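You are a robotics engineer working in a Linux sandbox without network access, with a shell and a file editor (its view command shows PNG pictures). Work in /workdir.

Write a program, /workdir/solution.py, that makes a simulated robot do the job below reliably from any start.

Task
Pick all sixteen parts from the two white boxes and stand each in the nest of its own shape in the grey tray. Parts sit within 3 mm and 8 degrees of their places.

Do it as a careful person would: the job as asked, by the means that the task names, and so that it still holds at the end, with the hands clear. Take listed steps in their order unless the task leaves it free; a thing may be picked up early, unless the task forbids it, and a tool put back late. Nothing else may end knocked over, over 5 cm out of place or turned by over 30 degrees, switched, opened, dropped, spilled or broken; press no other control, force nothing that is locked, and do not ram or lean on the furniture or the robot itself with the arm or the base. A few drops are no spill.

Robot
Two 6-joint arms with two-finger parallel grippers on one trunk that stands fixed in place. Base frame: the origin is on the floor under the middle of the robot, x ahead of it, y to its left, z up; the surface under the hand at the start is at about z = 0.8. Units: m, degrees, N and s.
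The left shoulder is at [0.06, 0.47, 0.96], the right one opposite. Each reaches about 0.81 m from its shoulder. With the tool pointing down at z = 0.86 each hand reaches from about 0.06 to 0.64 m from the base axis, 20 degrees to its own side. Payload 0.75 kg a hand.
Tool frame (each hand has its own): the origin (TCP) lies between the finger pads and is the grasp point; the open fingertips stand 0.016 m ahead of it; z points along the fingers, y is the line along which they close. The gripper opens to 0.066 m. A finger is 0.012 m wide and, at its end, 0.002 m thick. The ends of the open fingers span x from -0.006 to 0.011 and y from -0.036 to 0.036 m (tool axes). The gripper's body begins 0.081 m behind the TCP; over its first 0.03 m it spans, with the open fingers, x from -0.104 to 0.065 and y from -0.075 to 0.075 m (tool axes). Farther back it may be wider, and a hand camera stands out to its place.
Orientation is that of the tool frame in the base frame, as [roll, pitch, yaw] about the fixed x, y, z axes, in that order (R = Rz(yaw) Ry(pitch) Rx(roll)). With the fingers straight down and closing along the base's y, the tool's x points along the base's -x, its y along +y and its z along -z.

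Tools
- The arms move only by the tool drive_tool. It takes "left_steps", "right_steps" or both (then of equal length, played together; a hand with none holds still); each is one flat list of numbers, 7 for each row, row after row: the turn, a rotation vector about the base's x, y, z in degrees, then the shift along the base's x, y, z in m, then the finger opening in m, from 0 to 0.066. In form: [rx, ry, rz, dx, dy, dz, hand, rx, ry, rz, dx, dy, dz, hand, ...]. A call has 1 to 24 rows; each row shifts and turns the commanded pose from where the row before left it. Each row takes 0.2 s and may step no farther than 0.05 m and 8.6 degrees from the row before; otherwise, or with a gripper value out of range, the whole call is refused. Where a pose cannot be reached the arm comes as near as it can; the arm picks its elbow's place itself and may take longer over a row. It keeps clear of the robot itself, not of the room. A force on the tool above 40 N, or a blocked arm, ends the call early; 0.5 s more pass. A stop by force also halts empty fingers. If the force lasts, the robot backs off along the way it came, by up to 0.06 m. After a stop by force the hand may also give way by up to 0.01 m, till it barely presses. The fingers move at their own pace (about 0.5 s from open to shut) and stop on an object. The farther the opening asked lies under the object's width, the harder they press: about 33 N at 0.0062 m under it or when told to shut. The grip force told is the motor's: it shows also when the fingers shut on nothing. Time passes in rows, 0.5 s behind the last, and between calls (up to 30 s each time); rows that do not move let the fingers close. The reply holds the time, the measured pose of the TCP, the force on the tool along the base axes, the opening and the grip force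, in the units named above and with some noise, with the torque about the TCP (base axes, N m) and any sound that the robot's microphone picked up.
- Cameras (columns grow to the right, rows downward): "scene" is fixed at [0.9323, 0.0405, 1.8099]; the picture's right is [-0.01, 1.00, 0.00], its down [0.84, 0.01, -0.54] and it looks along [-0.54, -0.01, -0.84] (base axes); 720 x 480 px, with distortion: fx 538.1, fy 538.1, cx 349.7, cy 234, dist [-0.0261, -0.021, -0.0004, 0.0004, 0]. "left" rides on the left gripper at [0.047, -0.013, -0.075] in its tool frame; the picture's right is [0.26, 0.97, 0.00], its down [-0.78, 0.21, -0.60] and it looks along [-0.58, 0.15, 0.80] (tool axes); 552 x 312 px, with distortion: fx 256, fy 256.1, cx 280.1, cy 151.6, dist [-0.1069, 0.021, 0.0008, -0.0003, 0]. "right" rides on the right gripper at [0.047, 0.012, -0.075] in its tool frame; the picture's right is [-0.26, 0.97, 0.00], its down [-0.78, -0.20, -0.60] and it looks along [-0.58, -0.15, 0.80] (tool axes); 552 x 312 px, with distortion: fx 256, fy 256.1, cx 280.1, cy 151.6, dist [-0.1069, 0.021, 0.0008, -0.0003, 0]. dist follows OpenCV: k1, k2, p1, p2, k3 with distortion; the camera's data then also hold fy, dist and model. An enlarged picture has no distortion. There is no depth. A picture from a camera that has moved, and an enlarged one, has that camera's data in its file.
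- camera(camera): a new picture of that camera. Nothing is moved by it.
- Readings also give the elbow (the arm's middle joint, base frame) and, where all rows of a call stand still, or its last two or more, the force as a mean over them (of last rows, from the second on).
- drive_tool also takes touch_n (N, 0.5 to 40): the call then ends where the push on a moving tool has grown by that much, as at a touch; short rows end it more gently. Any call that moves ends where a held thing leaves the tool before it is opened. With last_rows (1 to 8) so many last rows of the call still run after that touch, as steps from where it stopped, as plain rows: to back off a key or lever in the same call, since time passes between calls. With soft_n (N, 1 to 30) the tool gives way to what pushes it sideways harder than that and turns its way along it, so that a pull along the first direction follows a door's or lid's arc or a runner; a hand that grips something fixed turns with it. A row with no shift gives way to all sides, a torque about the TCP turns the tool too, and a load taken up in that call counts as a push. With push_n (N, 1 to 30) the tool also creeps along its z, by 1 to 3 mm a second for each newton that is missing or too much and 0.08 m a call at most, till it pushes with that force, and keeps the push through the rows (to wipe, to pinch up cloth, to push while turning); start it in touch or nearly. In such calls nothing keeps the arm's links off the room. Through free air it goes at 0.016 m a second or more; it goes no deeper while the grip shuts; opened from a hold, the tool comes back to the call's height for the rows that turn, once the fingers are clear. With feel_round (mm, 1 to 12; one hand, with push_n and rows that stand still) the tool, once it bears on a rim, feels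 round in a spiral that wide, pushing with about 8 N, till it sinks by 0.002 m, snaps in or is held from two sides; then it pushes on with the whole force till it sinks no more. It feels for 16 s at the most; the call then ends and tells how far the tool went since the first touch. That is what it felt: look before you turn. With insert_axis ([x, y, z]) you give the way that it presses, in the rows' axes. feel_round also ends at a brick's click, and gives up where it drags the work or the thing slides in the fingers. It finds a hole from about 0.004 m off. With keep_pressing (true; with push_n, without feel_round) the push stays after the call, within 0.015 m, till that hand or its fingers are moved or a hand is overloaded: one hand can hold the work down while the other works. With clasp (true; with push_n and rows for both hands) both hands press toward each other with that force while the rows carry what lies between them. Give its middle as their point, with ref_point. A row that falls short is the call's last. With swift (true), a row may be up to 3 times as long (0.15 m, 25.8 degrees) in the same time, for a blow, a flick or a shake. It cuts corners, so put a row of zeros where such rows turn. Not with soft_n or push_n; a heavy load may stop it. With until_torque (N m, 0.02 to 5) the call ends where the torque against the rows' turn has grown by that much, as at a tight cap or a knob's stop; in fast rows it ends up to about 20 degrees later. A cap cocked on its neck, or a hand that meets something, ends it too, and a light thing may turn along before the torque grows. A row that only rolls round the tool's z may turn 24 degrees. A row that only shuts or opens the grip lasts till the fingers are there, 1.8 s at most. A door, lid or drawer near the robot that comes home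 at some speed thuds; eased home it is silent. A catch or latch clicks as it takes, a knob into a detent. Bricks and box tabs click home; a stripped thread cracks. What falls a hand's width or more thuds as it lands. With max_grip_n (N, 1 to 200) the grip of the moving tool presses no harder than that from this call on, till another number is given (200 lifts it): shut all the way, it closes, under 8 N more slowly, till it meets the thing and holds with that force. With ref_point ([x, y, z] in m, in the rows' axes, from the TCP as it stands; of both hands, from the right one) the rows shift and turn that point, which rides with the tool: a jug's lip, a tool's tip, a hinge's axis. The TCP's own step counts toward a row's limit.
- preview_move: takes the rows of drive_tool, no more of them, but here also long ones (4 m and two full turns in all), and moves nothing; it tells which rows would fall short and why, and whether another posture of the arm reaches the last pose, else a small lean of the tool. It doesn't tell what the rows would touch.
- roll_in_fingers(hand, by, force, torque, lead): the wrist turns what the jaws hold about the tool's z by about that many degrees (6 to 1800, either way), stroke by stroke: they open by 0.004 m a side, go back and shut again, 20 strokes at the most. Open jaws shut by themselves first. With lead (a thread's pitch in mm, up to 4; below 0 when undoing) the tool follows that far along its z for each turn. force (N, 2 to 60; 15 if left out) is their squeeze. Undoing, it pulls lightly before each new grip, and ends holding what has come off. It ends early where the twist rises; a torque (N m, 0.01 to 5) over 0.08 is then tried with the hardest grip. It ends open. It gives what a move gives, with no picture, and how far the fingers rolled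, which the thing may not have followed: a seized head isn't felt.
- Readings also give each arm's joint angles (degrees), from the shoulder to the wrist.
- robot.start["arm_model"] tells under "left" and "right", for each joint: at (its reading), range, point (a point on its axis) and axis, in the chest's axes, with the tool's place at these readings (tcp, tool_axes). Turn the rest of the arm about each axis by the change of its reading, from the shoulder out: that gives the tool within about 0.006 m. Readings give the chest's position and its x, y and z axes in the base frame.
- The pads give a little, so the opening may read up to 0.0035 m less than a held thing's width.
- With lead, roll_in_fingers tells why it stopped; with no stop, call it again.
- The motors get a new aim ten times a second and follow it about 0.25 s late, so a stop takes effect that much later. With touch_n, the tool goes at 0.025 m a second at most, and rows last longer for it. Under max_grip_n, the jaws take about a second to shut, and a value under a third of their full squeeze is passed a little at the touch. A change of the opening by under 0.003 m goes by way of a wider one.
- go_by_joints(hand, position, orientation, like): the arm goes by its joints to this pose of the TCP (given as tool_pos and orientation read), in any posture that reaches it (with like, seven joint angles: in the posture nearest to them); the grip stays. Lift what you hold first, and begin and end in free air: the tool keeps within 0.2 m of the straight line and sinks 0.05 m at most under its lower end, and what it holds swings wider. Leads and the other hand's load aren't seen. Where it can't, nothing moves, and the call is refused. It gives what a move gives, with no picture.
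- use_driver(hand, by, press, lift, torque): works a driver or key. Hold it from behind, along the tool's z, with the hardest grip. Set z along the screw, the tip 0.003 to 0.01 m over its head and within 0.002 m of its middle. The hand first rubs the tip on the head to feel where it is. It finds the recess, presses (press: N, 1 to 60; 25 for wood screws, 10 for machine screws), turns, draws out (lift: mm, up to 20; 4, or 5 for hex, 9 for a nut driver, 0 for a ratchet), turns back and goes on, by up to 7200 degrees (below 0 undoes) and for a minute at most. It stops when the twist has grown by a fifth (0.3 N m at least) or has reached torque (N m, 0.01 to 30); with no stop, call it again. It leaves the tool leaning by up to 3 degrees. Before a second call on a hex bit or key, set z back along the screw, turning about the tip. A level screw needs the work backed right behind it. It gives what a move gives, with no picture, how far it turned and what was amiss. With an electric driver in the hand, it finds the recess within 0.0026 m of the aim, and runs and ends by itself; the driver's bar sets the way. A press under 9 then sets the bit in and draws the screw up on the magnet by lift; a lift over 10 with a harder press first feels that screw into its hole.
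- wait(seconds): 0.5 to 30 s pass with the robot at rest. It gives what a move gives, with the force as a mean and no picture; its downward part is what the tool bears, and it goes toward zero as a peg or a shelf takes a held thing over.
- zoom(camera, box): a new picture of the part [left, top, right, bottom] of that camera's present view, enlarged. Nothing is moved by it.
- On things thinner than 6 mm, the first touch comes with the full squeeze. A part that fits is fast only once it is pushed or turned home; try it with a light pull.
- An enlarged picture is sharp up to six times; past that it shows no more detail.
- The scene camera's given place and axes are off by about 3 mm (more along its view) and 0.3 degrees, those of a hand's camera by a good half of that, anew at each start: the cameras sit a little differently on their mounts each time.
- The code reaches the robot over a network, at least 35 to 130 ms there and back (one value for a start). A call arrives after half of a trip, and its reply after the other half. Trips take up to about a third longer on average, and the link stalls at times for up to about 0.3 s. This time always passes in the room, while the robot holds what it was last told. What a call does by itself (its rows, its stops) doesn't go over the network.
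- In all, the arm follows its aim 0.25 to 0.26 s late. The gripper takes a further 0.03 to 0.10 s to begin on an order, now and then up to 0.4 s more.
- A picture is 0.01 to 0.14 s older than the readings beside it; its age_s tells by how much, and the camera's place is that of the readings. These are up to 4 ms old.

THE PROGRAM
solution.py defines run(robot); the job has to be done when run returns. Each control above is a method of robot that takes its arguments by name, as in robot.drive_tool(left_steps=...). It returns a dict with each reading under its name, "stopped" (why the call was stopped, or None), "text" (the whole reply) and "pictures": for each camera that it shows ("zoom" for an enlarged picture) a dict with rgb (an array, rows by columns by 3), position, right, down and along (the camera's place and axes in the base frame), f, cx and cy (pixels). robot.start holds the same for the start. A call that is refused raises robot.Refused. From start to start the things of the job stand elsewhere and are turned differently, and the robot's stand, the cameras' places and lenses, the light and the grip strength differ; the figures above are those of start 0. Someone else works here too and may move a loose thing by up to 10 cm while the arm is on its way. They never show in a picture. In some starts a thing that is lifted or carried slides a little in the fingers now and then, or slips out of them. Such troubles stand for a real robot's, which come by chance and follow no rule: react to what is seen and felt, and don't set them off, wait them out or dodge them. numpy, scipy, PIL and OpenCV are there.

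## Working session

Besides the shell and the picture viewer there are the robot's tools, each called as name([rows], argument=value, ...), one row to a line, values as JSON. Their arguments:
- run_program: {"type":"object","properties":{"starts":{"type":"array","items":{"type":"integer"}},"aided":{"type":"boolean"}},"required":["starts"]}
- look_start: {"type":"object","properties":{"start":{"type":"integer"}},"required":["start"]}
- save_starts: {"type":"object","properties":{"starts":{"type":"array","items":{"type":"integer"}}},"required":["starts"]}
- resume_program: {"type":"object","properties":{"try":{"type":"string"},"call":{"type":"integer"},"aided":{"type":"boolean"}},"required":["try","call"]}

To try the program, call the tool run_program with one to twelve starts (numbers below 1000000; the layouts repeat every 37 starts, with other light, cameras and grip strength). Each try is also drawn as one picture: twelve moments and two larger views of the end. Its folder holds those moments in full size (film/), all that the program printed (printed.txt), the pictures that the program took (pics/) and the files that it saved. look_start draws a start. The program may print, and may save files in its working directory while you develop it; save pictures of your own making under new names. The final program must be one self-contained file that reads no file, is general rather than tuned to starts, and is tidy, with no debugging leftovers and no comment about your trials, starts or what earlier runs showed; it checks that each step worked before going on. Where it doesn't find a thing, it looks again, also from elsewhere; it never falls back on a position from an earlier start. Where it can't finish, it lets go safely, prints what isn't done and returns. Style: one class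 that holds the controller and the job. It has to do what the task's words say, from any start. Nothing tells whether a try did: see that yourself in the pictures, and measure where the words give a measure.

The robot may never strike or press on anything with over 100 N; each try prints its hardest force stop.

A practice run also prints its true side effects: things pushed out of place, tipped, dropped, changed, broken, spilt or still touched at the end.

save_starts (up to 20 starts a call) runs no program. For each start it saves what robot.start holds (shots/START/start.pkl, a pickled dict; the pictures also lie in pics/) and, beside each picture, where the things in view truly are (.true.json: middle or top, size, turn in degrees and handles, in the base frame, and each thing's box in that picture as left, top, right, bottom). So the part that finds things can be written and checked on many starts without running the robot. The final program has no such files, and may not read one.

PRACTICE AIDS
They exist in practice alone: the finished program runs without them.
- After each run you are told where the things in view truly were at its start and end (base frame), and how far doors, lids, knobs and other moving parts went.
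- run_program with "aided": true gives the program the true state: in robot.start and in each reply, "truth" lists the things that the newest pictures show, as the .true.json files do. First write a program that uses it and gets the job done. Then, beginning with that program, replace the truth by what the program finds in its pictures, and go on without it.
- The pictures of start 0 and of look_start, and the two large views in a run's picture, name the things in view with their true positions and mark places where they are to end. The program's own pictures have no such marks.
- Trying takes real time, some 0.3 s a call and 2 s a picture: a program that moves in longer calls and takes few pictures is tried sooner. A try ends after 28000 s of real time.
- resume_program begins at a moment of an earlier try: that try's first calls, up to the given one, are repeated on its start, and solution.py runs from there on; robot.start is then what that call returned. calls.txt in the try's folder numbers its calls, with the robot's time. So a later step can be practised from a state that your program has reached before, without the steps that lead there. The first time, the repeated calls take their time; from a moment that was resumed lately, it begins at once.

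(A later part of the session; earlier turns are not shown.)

run_program(starts=[58,60,39,65,38], aided=false)

```text
start 58: the program ran to its end; ended at 1218 s after 855 calls; force stops 0; side effects: none; picture: runs/019_start58/film.png
truly, at the start (base frame, m): grey nest tray middle [0.571, -0.043, 0.811], turned -95.0 degrees; hex spacer middle [0.726, -0.23, 0.818], turned -53.0 degrees; hex spacer middle [0.427, 0.243, 0.818], turned 18.0 degrees; hex spacer middle [0.638, 0.422, 0.818], turned -120.0 degrees; round billet middle [0.553, 0.442, 0.819], turned 69.0 degrees; round billet middle [0.553, 0.242, 0.823], turned 72.0 degrees; guide pin middle [0.678, 0.302, 0.821], turned -101.0 degrees; guide pin middle [0.652, 0.205, 0.825], turned -11.0 degrees; square block middle [0.621, -0.556, 0.82], turned -125.0 degrees; square block middle [0.49, -0.495, 0.82], turned 121.0 degrees; corner stop middle [0.432, 0.07, 0.818], turned 115.0 degrees; corner stop middle [0.514, -0.286, 0.822], turned 127.0 degrees; clamp wedge middle [0.498, 0.241, 0.822], turned -167.0 degrees; clamp wedge middle [0.686, -0.488, 0.818], turned -156.0 degrees; feed cam middle [0.565, -0.482, 0.818], turned 18.0 degrees; feed cam middle [0.64, -0.4, 0.822], turned -59.0 degrees
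truly, at the end (base frame, m): grey nest tray middle [0.571, -0.043, 0.811], turned -95.0 degrees; hex spacer middle [0.626, -0.047, 0.826], turned -5.0 degrees; hex spacer middle [0.58, 0.069, 0.826], turned -66.0 degrees; hex spacer middle [0.513, -0.066, 0.826], turned 145.0 degrees; round billet middle [0.572, -0.043, 0.827], turned 54.0 degrees; round billet middle [0.528, 0.101, 0.827], turned 56.0 degrees; guide pin middle [0.507, -0.122, 0.829], turned -156.0 degrees; guide pin middle [0.576, 0.013, 0.829], turned -26.0 degrees; square block middle [0.565, -0.099, 0.828], turned -95.0 degrees; square block middle [0.562, -0.154, 0.828], turned 85.0 degrees; corner stop middle [0.62, -0.106, 0.826], turned 175.0 degrees; corner stop middle [0.504, -0.181, 0.826], turned -95.0 degrees; clamp wedge middle [0.522, 0.046, 0.826], turned 85.0 degrees; clamp wedge middle [0.686, -0.488, 0.818], turned -156.0 degrees; feed cam middle [0.616, -0.164, 0.826], turned 176.0 degrees; feed cam middle [0.642, 0.063, 0.826], turned -96.0 degrees
Looking again, because the corner stop is not where it was seen.
Looking again, because the pusher head is not seen standing in its nest.
Looking again, because the hex spacer is not seen standing in its nest.
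Looking again, because the corner stop is not seen standing in its nest.
Looking again, because the round billet is not seen standing in its nest.
Looking again, because the feed cam is not seen standing in its nest.
Not done: no part in the nest for clamp wedge

start 60: the program ran to its end; ended at 907 s after 669 calls; force stops 0; side effects: none; picture: runs/019_start60/film.png
truly, at the start (base frame, m): grey nest tray middle [0.483, -0.097, 0.811], turned -91.0 degrees; hex spacer middle [0.387, -0.328, 0.822], turned -39.0 degrees; hex spacer middle [0.342, 0.185, 0.818], turned -19.0 degrees; hex spacer middle [0.553, 0.381, 0.818], turned 97.0 degrees; round billet middle [0.331, 0.285, 0.819], turned 59.0 degrees; round billet middle [0.351, 0.379, 0.819], turned -71.0 degrees; guide pin middle [0.549, 0.154, 0.825], turned 4.0 degrees; guide pin middle [0.457, 0.295, 0.825], turned 82.0 degrees; square block middle [0.33, -0.354, 0.82], turned -111.0 degrees; square block middle [0.493, -0.532, 0.82], turned 80.0 degrees; corner stop middle [0.448, 0.399, 0.818], turned 26.0 degrees; corner stop middle [0.386, -0.596, 0.818], turned -90.0 degrees; clamp wedge middle [0.395, 0.273, 0.822], turned -98.0 degrees; clamp wedge middle [0.604, -0.379, 0.813], turned 2.0 degrees; feed cam middle [0.605, -0.488, 0.818], turned -15.0 degrees; feed cam middle [0.4, -0.482, 0.822], turned -138.0 degrees
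truly, at the end (base frame, m): grey nest tray middle [0.483, -0.097, 0.811], turned -91.0 degrees; hex spacer middle [0.427, -0.123, 0.826], turned -30.0 degrees; hex spacer middle [0.539, -0.097, 0.826], turned -120.0 degrees; hex spacer middle [0.485, 0.015, 0.826], turned 59.0 degrees; round billet middle [0.484, -0.096, 0.827], turned -10.0 degrees; round billet middle [0.429, 0.044, 0.827], turned -160.0 degrees; guide pin middle [0.426, -0.18, 0.829], turned -82.0 degrees; guide pin middle [0.485, -0.041, 0.829], turned 74.0 degrees; square block middle [0.483, -0.208, 0.828], turned -90.0 degrees; square block middle [0.483, -0.152, 0.828], turned 0.0 degrees; corner stop middle [0.536, -0.156, 0.826], turned 180.0 degrees; corner stop middle [0.428, -0.238, 0.826], turned -91.0 degrees; clamp wedge middle [0.427, -0.012, 0.826], turned 89.0 degrees; clamp wedge middle [0.54, -0.041, 0.826], turned 179.0 degrees; feed cam middle [0.546, 0.014, 0.826], turned -91.0 degrees; feed cam middle [0.537, -0.214, 0.826], turned 179.0 degrees
Looking again, because the round billet is not where it was seen.
Looking again, because the guide pin is not seen standing in its nest.
Looking again, because the tray is not where it was seen.
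Looking again, because the feed cam is not where it was seen.
All sixteen parts stand in their nests.

start 39: the program ran to its end; ended at 1137 s after 768 calls; force stops 0; side effects: none; picture: runs/019_start39/film.png
truly, at the start (base frame, m): grey nest tray middle [0.51, 0.06, 0.811], turned -90.0 degrees; hex spacer middle [0.698, -0.143, 0.818], turned -119.0 degrees; hex spacer middle [0.578, 0.463, 0.822], turned 78.0 degrees; hex spacer middle [0.474, 0.453, 0.822], turned -90.0 degrees; round billet middle [0.384, 0.374, 0.819], turned -38.0 degrees; round billet middle [0.39, 0.536, 0.819], turned -158.0 degrees; guide pin middle [0.549, 0.561, 0.821], turned 162.0 degrees; guide pin middle [0.563, 0.302, 0.825], turned -41.0 degrees; square block middle [0.601, -0.423, 0.82], turned -125.0 degrees; square block middle [0.426, -0.396, 0.82], turned -159.0 degrees; corner stop middle [0.462, 0.556, 0.818], turned 75.0 degrees; corner stop middle [0.499, -0.431, 0.818], turned -164.0 degrees; clamp wedge middle [0.533, 0.442, 0.822], turned -83.0 degrees; clamp wedge middle [0.366, -0.054, 0.818], turned 62.0 degrees; feed cam middle [0.651, -0.141, 0.818], turned -100.0 degrees; feed cam middle [0.454, -0.321, 0.822], turned 13.0 degrees
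truly, at the end (base frame, m): grey nest tray middle [0.51, 0.06, 0.811], turned -90.0 degrees; hex spacer middle [0.698, -0.143, 0.818], turned -119.0 degrees; hex spacer middle [0.578, 0.463, 0.822], turned 78.0 degrees; hex spacer middle [0.454, 0.032, 0.826], turned 150.0 degrees; round billet middle [0.384, 0.374, 0.819], turned -38.0 degrees; round billet middle [0.453, 0.199, 0.827], turned 146.0 degrees; guide pin middle [0.55, 0.56, 0.821], turned 163.0 degrees; guide pin middle [0.563, 0.302, 0.825], turned -41.0 degrees; square block middle [0.601, -0.423, 0.82], turned -125.0 degrees; square block middle [0.426, -0.396, 0.82], turned -159.0 degrees; corner stop middle [0.462, 0.556, 0.818], turned 75.0 degrees; corner stop middle [0.456, -0.084, 0.826], turned -90.0 degrees; clamp wedge middle [0.533, 0.442, 0.822], turned -83.0 degrees; clamp wedge middle [0.366, -0.054, 0.818], turned 62.0 degrees; feed cam middle [0.651, -0.141, 0.818], turned -100.0 degrees; feed cam middle [0.454, -0.321, 0.822], turned 13.0 degrees
Looking again, because the left arm was stopped (stopped in row 8 (left hand): the held thing left the tool; the commanded pose is now the measured one).
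Looking again, because the hex spacer is not seen in the fingers.
Not done: no part in the nest for guide pin, pusher head, clamp wedge, square block, square block, round billet, guide pin, hex spacer, feed cam, corner stop, hex spacer, clamp wedge, feed cam

start 65: the program ran to its end; ended at 848 s after 577 calls; force stops 0; side effects: none; picture: runs/019_start65/film.png
truly, at the start (base frame, m): grey nest tray middle [0.38, 0.024, 0.811], turned -88.0 degrees; hex spacer middle [0.232, -0.24, 0.818], turned -157.0 degrees; hex spacer middle [0.225, 0.386, 0.818], turned 105.0 degrees; hex spacer middle [0.338, 0.25, 0.822], turned 39.0 degrees; round billet middle [0.299, 0.481, 0.819], turned 135.0 degrees; round billet middle [0.433, 0.375, 0.823], turned 156.0 degrees; guide pin middle [0.344, 0.34, 0.825], turned 157.0 degrees; guide pin middle [0.43, 0.484, 0.821], turned 176.0 degrees; square block middle [0.472, -0.423, 0.82], turned -132.0 degrees; square block middle [0.249, -0.029, 0.82], turned 95.0 degrees; corner stop middle [0.438, 0.253, 0.822], turned -25.0 degrees; corner stop middle [0.394, -0.489, 0.818], turned 139.0 degrees; clamp wedge middle [0.238, 0.132, 0.818], turned -149.0 degrees; clamp wedge middle [0.298, -0.472, 0.818], turned 137.0 degrees; feed cam middle [0.29, -0.261, 0.822], turned 11.0 degrees; feed cam middle [0.251, -0.142, 0.818], turned -180.0 degrees
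truly, at the end (base frame, m): grey nest tray middle [0.38, 0.024, 0.811], turned -88.0 degrees; hex spacer middle [0.437, 0.027, 0.826], turned -117.0 degrees; hex spacer middle [0.375, 0.135, 0.826], turned 62.0 degrees; hex spacer middle [0.325, -0.007, 0.826], turned -148.0 degrees; round billet middle [0.318, 0.161, 0.827], turned 67.0 degrees; round billet middle [0.381, 0.024, 0.827], turned 111.0 degrees; guide pin middle [0.377, 0.08, 0.829], turned 124.0 degrees; guide pin middle [0.328, -0.063, 0.829], turned 119.0 degrees; square block middle [0.384, -0.087, 0.828], turned 93.0 degrees; square block middle [0.382, -0.032, 0.828], turned 93.0 degrees; corner stop middle [0.437, -0.033, 0.826], turned -178.0 degrees; corner stop middle [0.332, -0.121, 0.826], turned -87.0 degrees; clamp wedge middle [0.319, 0.105, 0.826], turned 93.0 degrees; clamp wedge middle [0.434, 0.081, 0.826], turned -177.0 degrees; feed cam middle [0.436, 0.138, 0.826], turned -91.0 degrees; feed cam middle [0.441, -0.089, 0.826], turned -178.0 degrees
Looking again, because the left arm was stopped (stopped in row 8 (left hand): the held thing left the tool; the commanded pose is now the measured one).
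Looking again, because the hex spacer is not seen standing in its nest.
Looking again, because the pusher head is not where it was seen.
All sixteen parts stand in their nests.

start 38: the program ran to its end; ended at 971 s after 623 calls; force stops 0; side effects: none; picture: runs/019_start38/film.png
truly, at the start (base frame, m): grey nest tray middle [0.48, 0.012, 0.811], turned -84.0 degrees; hex spacer middle [0.534, -0.305, 0.822], turned -3.0 degrees; hex spacer middle [0.382, 0.478, 0.818], turned 42.0 degrees; hex spacer middle [0.335, 0.214, 0.818], turned 152.0 degrees; round billet middle [0.449, 0.303, 0.823], turned 26.0 degrees; round billet middle [0.458, 0.472, 0.819], turned 152.0 degrees; guide pin middle [0.407, 0.333, 0.825], turned -95.0 degrees; guide pin middle [0.475, 0.4, 0.825], turned 47.0 degrees; square block middle [0.551, -0.485, 0.82], turned 180.0 degrees; square block middle [0.702, -0.167, 0.82], turned -110.0 degrees; corner stop middle [0.39, 0.393, 0.822], turned 15.0 degrees; corner stop middle [0.4, -0.351, 0.822], turned 125.0 degrees; clamp wedge middle [0.532, 0.251, 0.822], turned 76.0 degrees; clamp wedge middle [0.388, -0.488, 0.818], turned -56.0 degrees; feed cam middle [0.51, -0.217, 0.822], turned 86.0 degrees; feed cam middle [0.617, -0.303, 0.822], turned 87.0 degrees
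truly, at the end (base frame, m): grey nest tray middle [0.48, 0.012, 0.811], turned -84.0 degrees; hex spacer middle [0.427, -0.021, 0.826], turned 36.0 degrees; hex spacer middle [0.469, 0.124, 0.826], turned 5.0 degrees; hex spacer middle [0.536, 0.017, 0.826], turned 66.0 degrees; round billet middle [0.41, 0.146, 0.827], turned 13.0 degrees; round billet middle [0.48, 0.011, 0.827], turned 106.0 degrees; guide pin middle [0.475, 0.067, 0.829], turned -125.0 degrees; guide pin middle [0.433, -0.077, 0.829], turned 41.0 degrees; square block middle [0.491, -0.099, 0.828], turned -174.0 degrees; square block middle [0.485, -0.043, 0.828], turned -174.0 degrees; corner stop middle [0.539, -0.04, 0.826], turned -174.0 degrees; corner stop middle [0.441, -0.134, 0.826], turned -84.0 degrees; clamp wedge middle [0.414, 0.09, 0.826], turned 95.0 degrees; clamp wedge middle [0.53, 0.072, 0.826], turned -175.0 degrees; feed cam middle [0.547, -0.098, 0.826], turned -173.0 degrees; feed cam middle [0.529, 0.129, 0.826], turned -86.0 degrees
Looking again, because the guide pin is not where it was seen.
Looking again, because the square block is not where it was seen.
Looking again, because the hex spacer is not seen standing in its nest.
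Looking again, because the corner stop is not seen standing in its nest.
Looking again, because the guide pin is not where it was seen.
Looking again, because the guide pin is not seen standing in its nest.
All sixteen parts stand in their nests.
```

```bash
cd /workdir && dev/F 019_start39 3; grep -n "SURVEY\|MOVE\|FAIL\|END" runs/019_start39/log.txt | cut -c1-420
```

```text
122: [117] MOVE left guide pin [548.7 562.1] nest 9 w 18 cost 0.00 1.69 lean [0, 0] q5 [-6, 53]
 [121] part 90 [ 0.3 0.3 0.1 -0. 0. 0. ]
 [122] steer [ 0.5 -1.1 0.8 0.1 0.1 -0.2]
 [124] REPLY stopped in row 8 (left hand): the held thing left the tool; the commanded pose is now the measured one ['stopped in row 8 
 [124] FAIL drive the left arm was stopped (stopped in row 8 (left hand): the held thing left the tool; the commanded pose is now the m
432: [419] MOVE left hex spacer [509. 172.1] nest 10 w 22 cost 0.00 0.37 lean [0, 0] q5 [-27, -26]
 [424] steer [-1.7 1.4 -1.6 -0. -0.1 -0. ]
 [425] steer [-1. 0.2 0.4 0.1 0.1 0. ]
 [427] steer [-0.4 0.1 -2.7 -0. 0.1 0.1]
 [428] FAIL see_load the hex spacer is not seen in the fingers 0/0
3:[17 8s c33] SURVEY tray [510.8  59.8] filled 0 clamp 533,443 t0 s96; feed  455,-326 t0 s94; clamp 365,-55 t0 s93; feed  647,-141 t0 s92; corne 463,554 t0 s90; corne 501,-429 t0 s90; squar 426,-397 t0 s89; round 389,536 t0 s88; guide 549,562 t0 s88; guide 563,302 t0 s86; round 383,375 t0 s85; hex s 473,453 t0 s83; hex s 578,464 t0 s82; hex s 699,-143 t0 s77; pushe 380,-280 t0 s74 MISSING ['square block']
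26:[45 100s c37] MOVE left round billet [389.1 536.5] nest 5 w 30 cost 0.00 0.00 lean [0, 0] q5 [7, 4]
47:[63 123s c38] MOVE right corner stop [ 501.  -428.8] nest 0 w 30 cost 0.26 0.40 lean [0, 0] q5 [79, 45]
84:[92 157s c40] MOVE left hex spacer [473.4 453.5] nest 10 w 22 cost 0.40 0.37 lean [0, 0] q5 [-87, -26]
115:[117 188s c41] MOVE left guide pin [548.7 562.1] nest 9 w 18 cost 0.00 1.69 lean [0, 0] q5 [-6, 53]
122:[124 200s c41] FAIL drive the left arm was stopped (stopped in row 8 (left hand): the held thing left the tool; the commanded pose is now the measured one) 
127:[141 205s c70] SURVEY tray [510.8  59.8] filled 0 corne 453,-81 t0 s107; hex s 507,172 t0 s104; guide 549,561 t0 s96; clamp 533,443 t0 s95; feed  455,-326 t0 s95; clamp 365,-55 t0 s94; feed  647,-141 t0 s92; corne 463,554 t0 s91; squar 426,-397 t0 s88; guide 563,302 t0 s86; round 383,375 t0 s83; hex s 578,464 t0 s83; round 453,201 t0 s82; hex s 699,-143 t0 s77; pushe 380,-280 t0 s74 MISSING ['square block']
128:[141 205s c70] MOVE left round billet [453.1 200.5] nest 5 w 30 cost 0.00 0.00 lean [0, 0] q5 [3, 4]
152:[161 259s c71] MOVE right corner stop [453.5 -80.9] nest 0 w 30 cost 0.03 0.40 lean [0, 0] q5 [44, 45]
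177:[182 286s c72] MOVE left hex spacer [507.5 172.2] nest 10 w 22 cost 0.37 0.37 lean [0, 0] q5 [-26, -26]
232:[237 330s c101] SURVEY tray [510.8  59.8] filled 0 corne 453,-81 t0 s110; hex s 509,172 t0 s107; clamp 533,443 t0 s96; feed  455,-326 t0 s95; guide 549,561 t0 s94; clamp 365,-55 t0 s93; feed  647,-141 t0 s93; corne 463,554 t0 s90; squar 426,-397 t0 s88; guide 563,302 t0 s87; round 383,375 t0 s86; round 453,200 t0 s86; hex s 578,464 t0 s81; hex s 699,-143 t0 s76; pushe 380,-280 t0 s74 MISSING ['square block']
233:[237 330s c101] MOVE left round billet [453.1 199.7] nest 5 w 30 cost 0.00 0.00 lean [0, 0] q5 [3, 4]
254:[255 380s c102] MOVE left hex spacer [509.4 172.1] nest 10 w 22 cost 0.00 0.37 lean [0, 0] q5 [-26, -26]
285:[280 406s c103] MOVE right corner stop [453.3 -81.2] nest 0 w 30 cost 0.03 0.40 lean [0, 0] q5 [44, 45]
320:[321 440s c134] SURVEY tray [510.8  59.8] filled 0 corne 452,-81 t0 s109; hex s 507,172 t0 s105; clamp 533,443 t0 s96; guide 549,561 t0 s95; feed  455,-326 t0 s94; clamp 365,-55 t0 s94; feed  647,-141 t0 s93; corne 463,554 t0 s90; round 453,199 t0 s90; squar 426,-397 t0 s89; guide 563,302 t0 s86; hex s 578,464 t0 s83; round 383,375 t0 s81; hex s 699,-143 t0 s76; pushe 380,-280 t0 s74 MISSING ['square block']
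321:[321 440s c134] MOVE left round billet [453.1 199.3] nest 5 w 30 cost 0.00 0.00 lean [0, 0] q5 [-7, 4]
342:[339 494s c135] MOVE left hex spacer [507.4 172.4] nest 10 w 22 cost 0.37 0.37 lean [0, 0] q5 [-27, -26]
364:[358 515s c136] MOVE right corner stop [451.8 -80.7] nest 0 w 30 cost 0.40 0.40 lean [0, 0] q5 [44, 45]
402:[401 551s c207] SURVEY tray [510.8  59.8] filled 0 corne 454,-81 t0 s108; hex s 509,172 t0 s105; clamp 533,443 t0 s96; guide 549,561 t0 s95; feed  455,-326 t0 s94; clamp 365,-55 t0 s93; feed  647,-141 t0 s92; corne 463,554 t0 s90; squar 426,-398 t0 s89; guide 563,302 t0 s84; round 453,200 t0 s82; hex s 578,464 t0 s81; hex s 699,-143 t0 s75; pushe 380,-280 t0 s74; round 383,375 t0 s65 MISSING ['square block']
403:[401 551s c207] MOVE left round billet [452.7 199.9] nest 5 w 30 cost 0.00 0.00 lean [0, 0] q5 [8, 4]
424:[419 607s c208] MOVE left hex spacer [509.  172.1] nest 10 w 22 cost 0.00 0.37 lean [0, 0] q5 [-27, -26]
432:[428 617s c209] FAIL see_load the hex spacer is not seen in the fingers 0/0
435:[445 623s c281] SURVEY tray [510.8  59.8] filled 0 corne 454,-81 t0 s107; hex s 489,194 t90 s105; guide 549,561 t0 s97; clamp 533,443 t0 s96; feed  455,-326 t0 s94; clamp 365,-55 t0 s94; feed  647,-141 t0 s92; corne 463,554 t0 s90; squar 426,-397 t0 s88; round 452,200 t0 s86; guide 563,302 t0 s83; hex s 577,464 t0 s83; hex s 699,-143 t0 s76; pushe 380,-280 t0 s74; round 383,375 t0 s70; squar 506,195 t88 s61 MISSI
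436:[445 623s c281] MOVE left round billet [451.5 199.6] nest 5 w 30 cost 0.00 0.00 lean [0, 0] q5 [19, 19]
461:[466 681s c282] MOVE right corner stop [453.9 -81.1] nest 0 w 30 cost 0.03 0.40 lean [0, 0] q5 [44, 45]
486:[487 709s c291] MOVE left hex spacer [488.8 194.3] nest None w 36 cost 50.19 0.92 lean [15, 15] q5 [65, 22]
501:[503 743s c294] MOVE left hex spacer [388.4 138.9] nest 2 w 26 cost 23.89 9.61 lean [45, 45] q5 [134, -84]
532:[543 787s c324] SURVEY tray [510.8  59.8] filled 0 corne 453,-81 t0 s107; hex s 453,32 t0 s96; clamp 533,443 t0 s96; guide 549,561 t0 s96; feed  455,-326 t0 s94; clamp 365,-55 t0 s93; feed  647,-141 t0 s92; corne 463,554 t0 s91; round 452,200 t0 s90; squar 426,-397 t0 s89; guide 563,302 t0 s86; round 383,375 t0 s83; hex s 578,464 t0 s82; hex s 699,-143 t0 s78; pushe 380,-280 t0 s74 MISSING ['square block']
533:[543 787s c324] MOVE left round billet [451.7 199.7] nest 5 w 30 cost 0.00 0.00 lean [0, 0] q5 [4, 4]
564:[568 844s c325] MOVE right corner stop [453.2 -81.4] nest 0 w 30 cost 0.03 0.40 lean [0, 0] q5 [44, 45]
589:[589 871s c326] MOVE left hex spacer [453.4  31.7] nest 2 w 22 cost 0.94 2.94 lean [15, 15] q5 [22, 22]
618:[626 904s c398] SURVEY tray [510.8  59.8] filled 0 corne 453,-81 t0 s108; clamp 533,443 t0 s96; guide 549,561 t0 s96; feed  455,-326 t0 s95; clamp 365,-55 t0 s94; feed  647,-141 t0 s92; corne 463,554 t0 s91; squar 426,-397 t0 s89; hex s 453,32 t0 s88; round 453,200 t0 s87; guide 563,302 t0 s86; hex s 578,464 t0 s83; hex s 699,-143 t0 s77; pushe 380,-280 t0 s74; round 383,375 t0 s69 MISSING ['square block']
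619:[626 904s c399] MOVE left round billet [452.6 200.5] nest 5 w 30 cost 0.00 0.00 lean [0, 0] q5 [-6, 4]
640:[644 959s c400] MOVE right corner stop [453.2 -81.4] nest 0 w 30 cost 0.03 0.40 lean [0, 0] q5 [44, 45]
662:[663 984s c401] MOVE left hex spacer [453.2  31.5] nest 2 w 22 cost 0.94 2.94 lean [15, 15] q5 [23, 22]
691:[700 1018s c468] SURVEY tray [510.8  59.8] filled 0 corne 453,-81 t0 s106; guide 549,561 t0 s97; hex s 453,31 t0 s97; clamp 533,443 t0 s96; feed  455,-326 t0 s95; clamp 365,-55 t0 s94; round 453,200 t0 s91; corne 463,554 t0 s90; feed  647,-141 t0 s89; squar 426,-397 t0 s89; guide 563,302 t0 s87; hex s 578,464 t0 s82; hex s 699,-143 t0 s76; pushe 380,-280 t0 s74; round 383,375 t0 s70 MISSING ['square block']
692:[700 1018s c469] MOVE left round billet [452.7 199.9] nest 5 w 30 cost 0.00 0.00 lean [0, 0] q5 [6, 4]
716:[720 1074s c470] MOVE right corner stop [453.5 -81.1] nest 0 w 30 cost 0.02 0.40 lean [0, 0] q5 [43, 45]
741:[741 1101s c471] MOVE left hex spacer [453.5  31.2] nest 2 w 22 cost 0.94 2.94 lean [15, 15] q5 [22, 22]
771:[768 1136s c472] END rss 825
```

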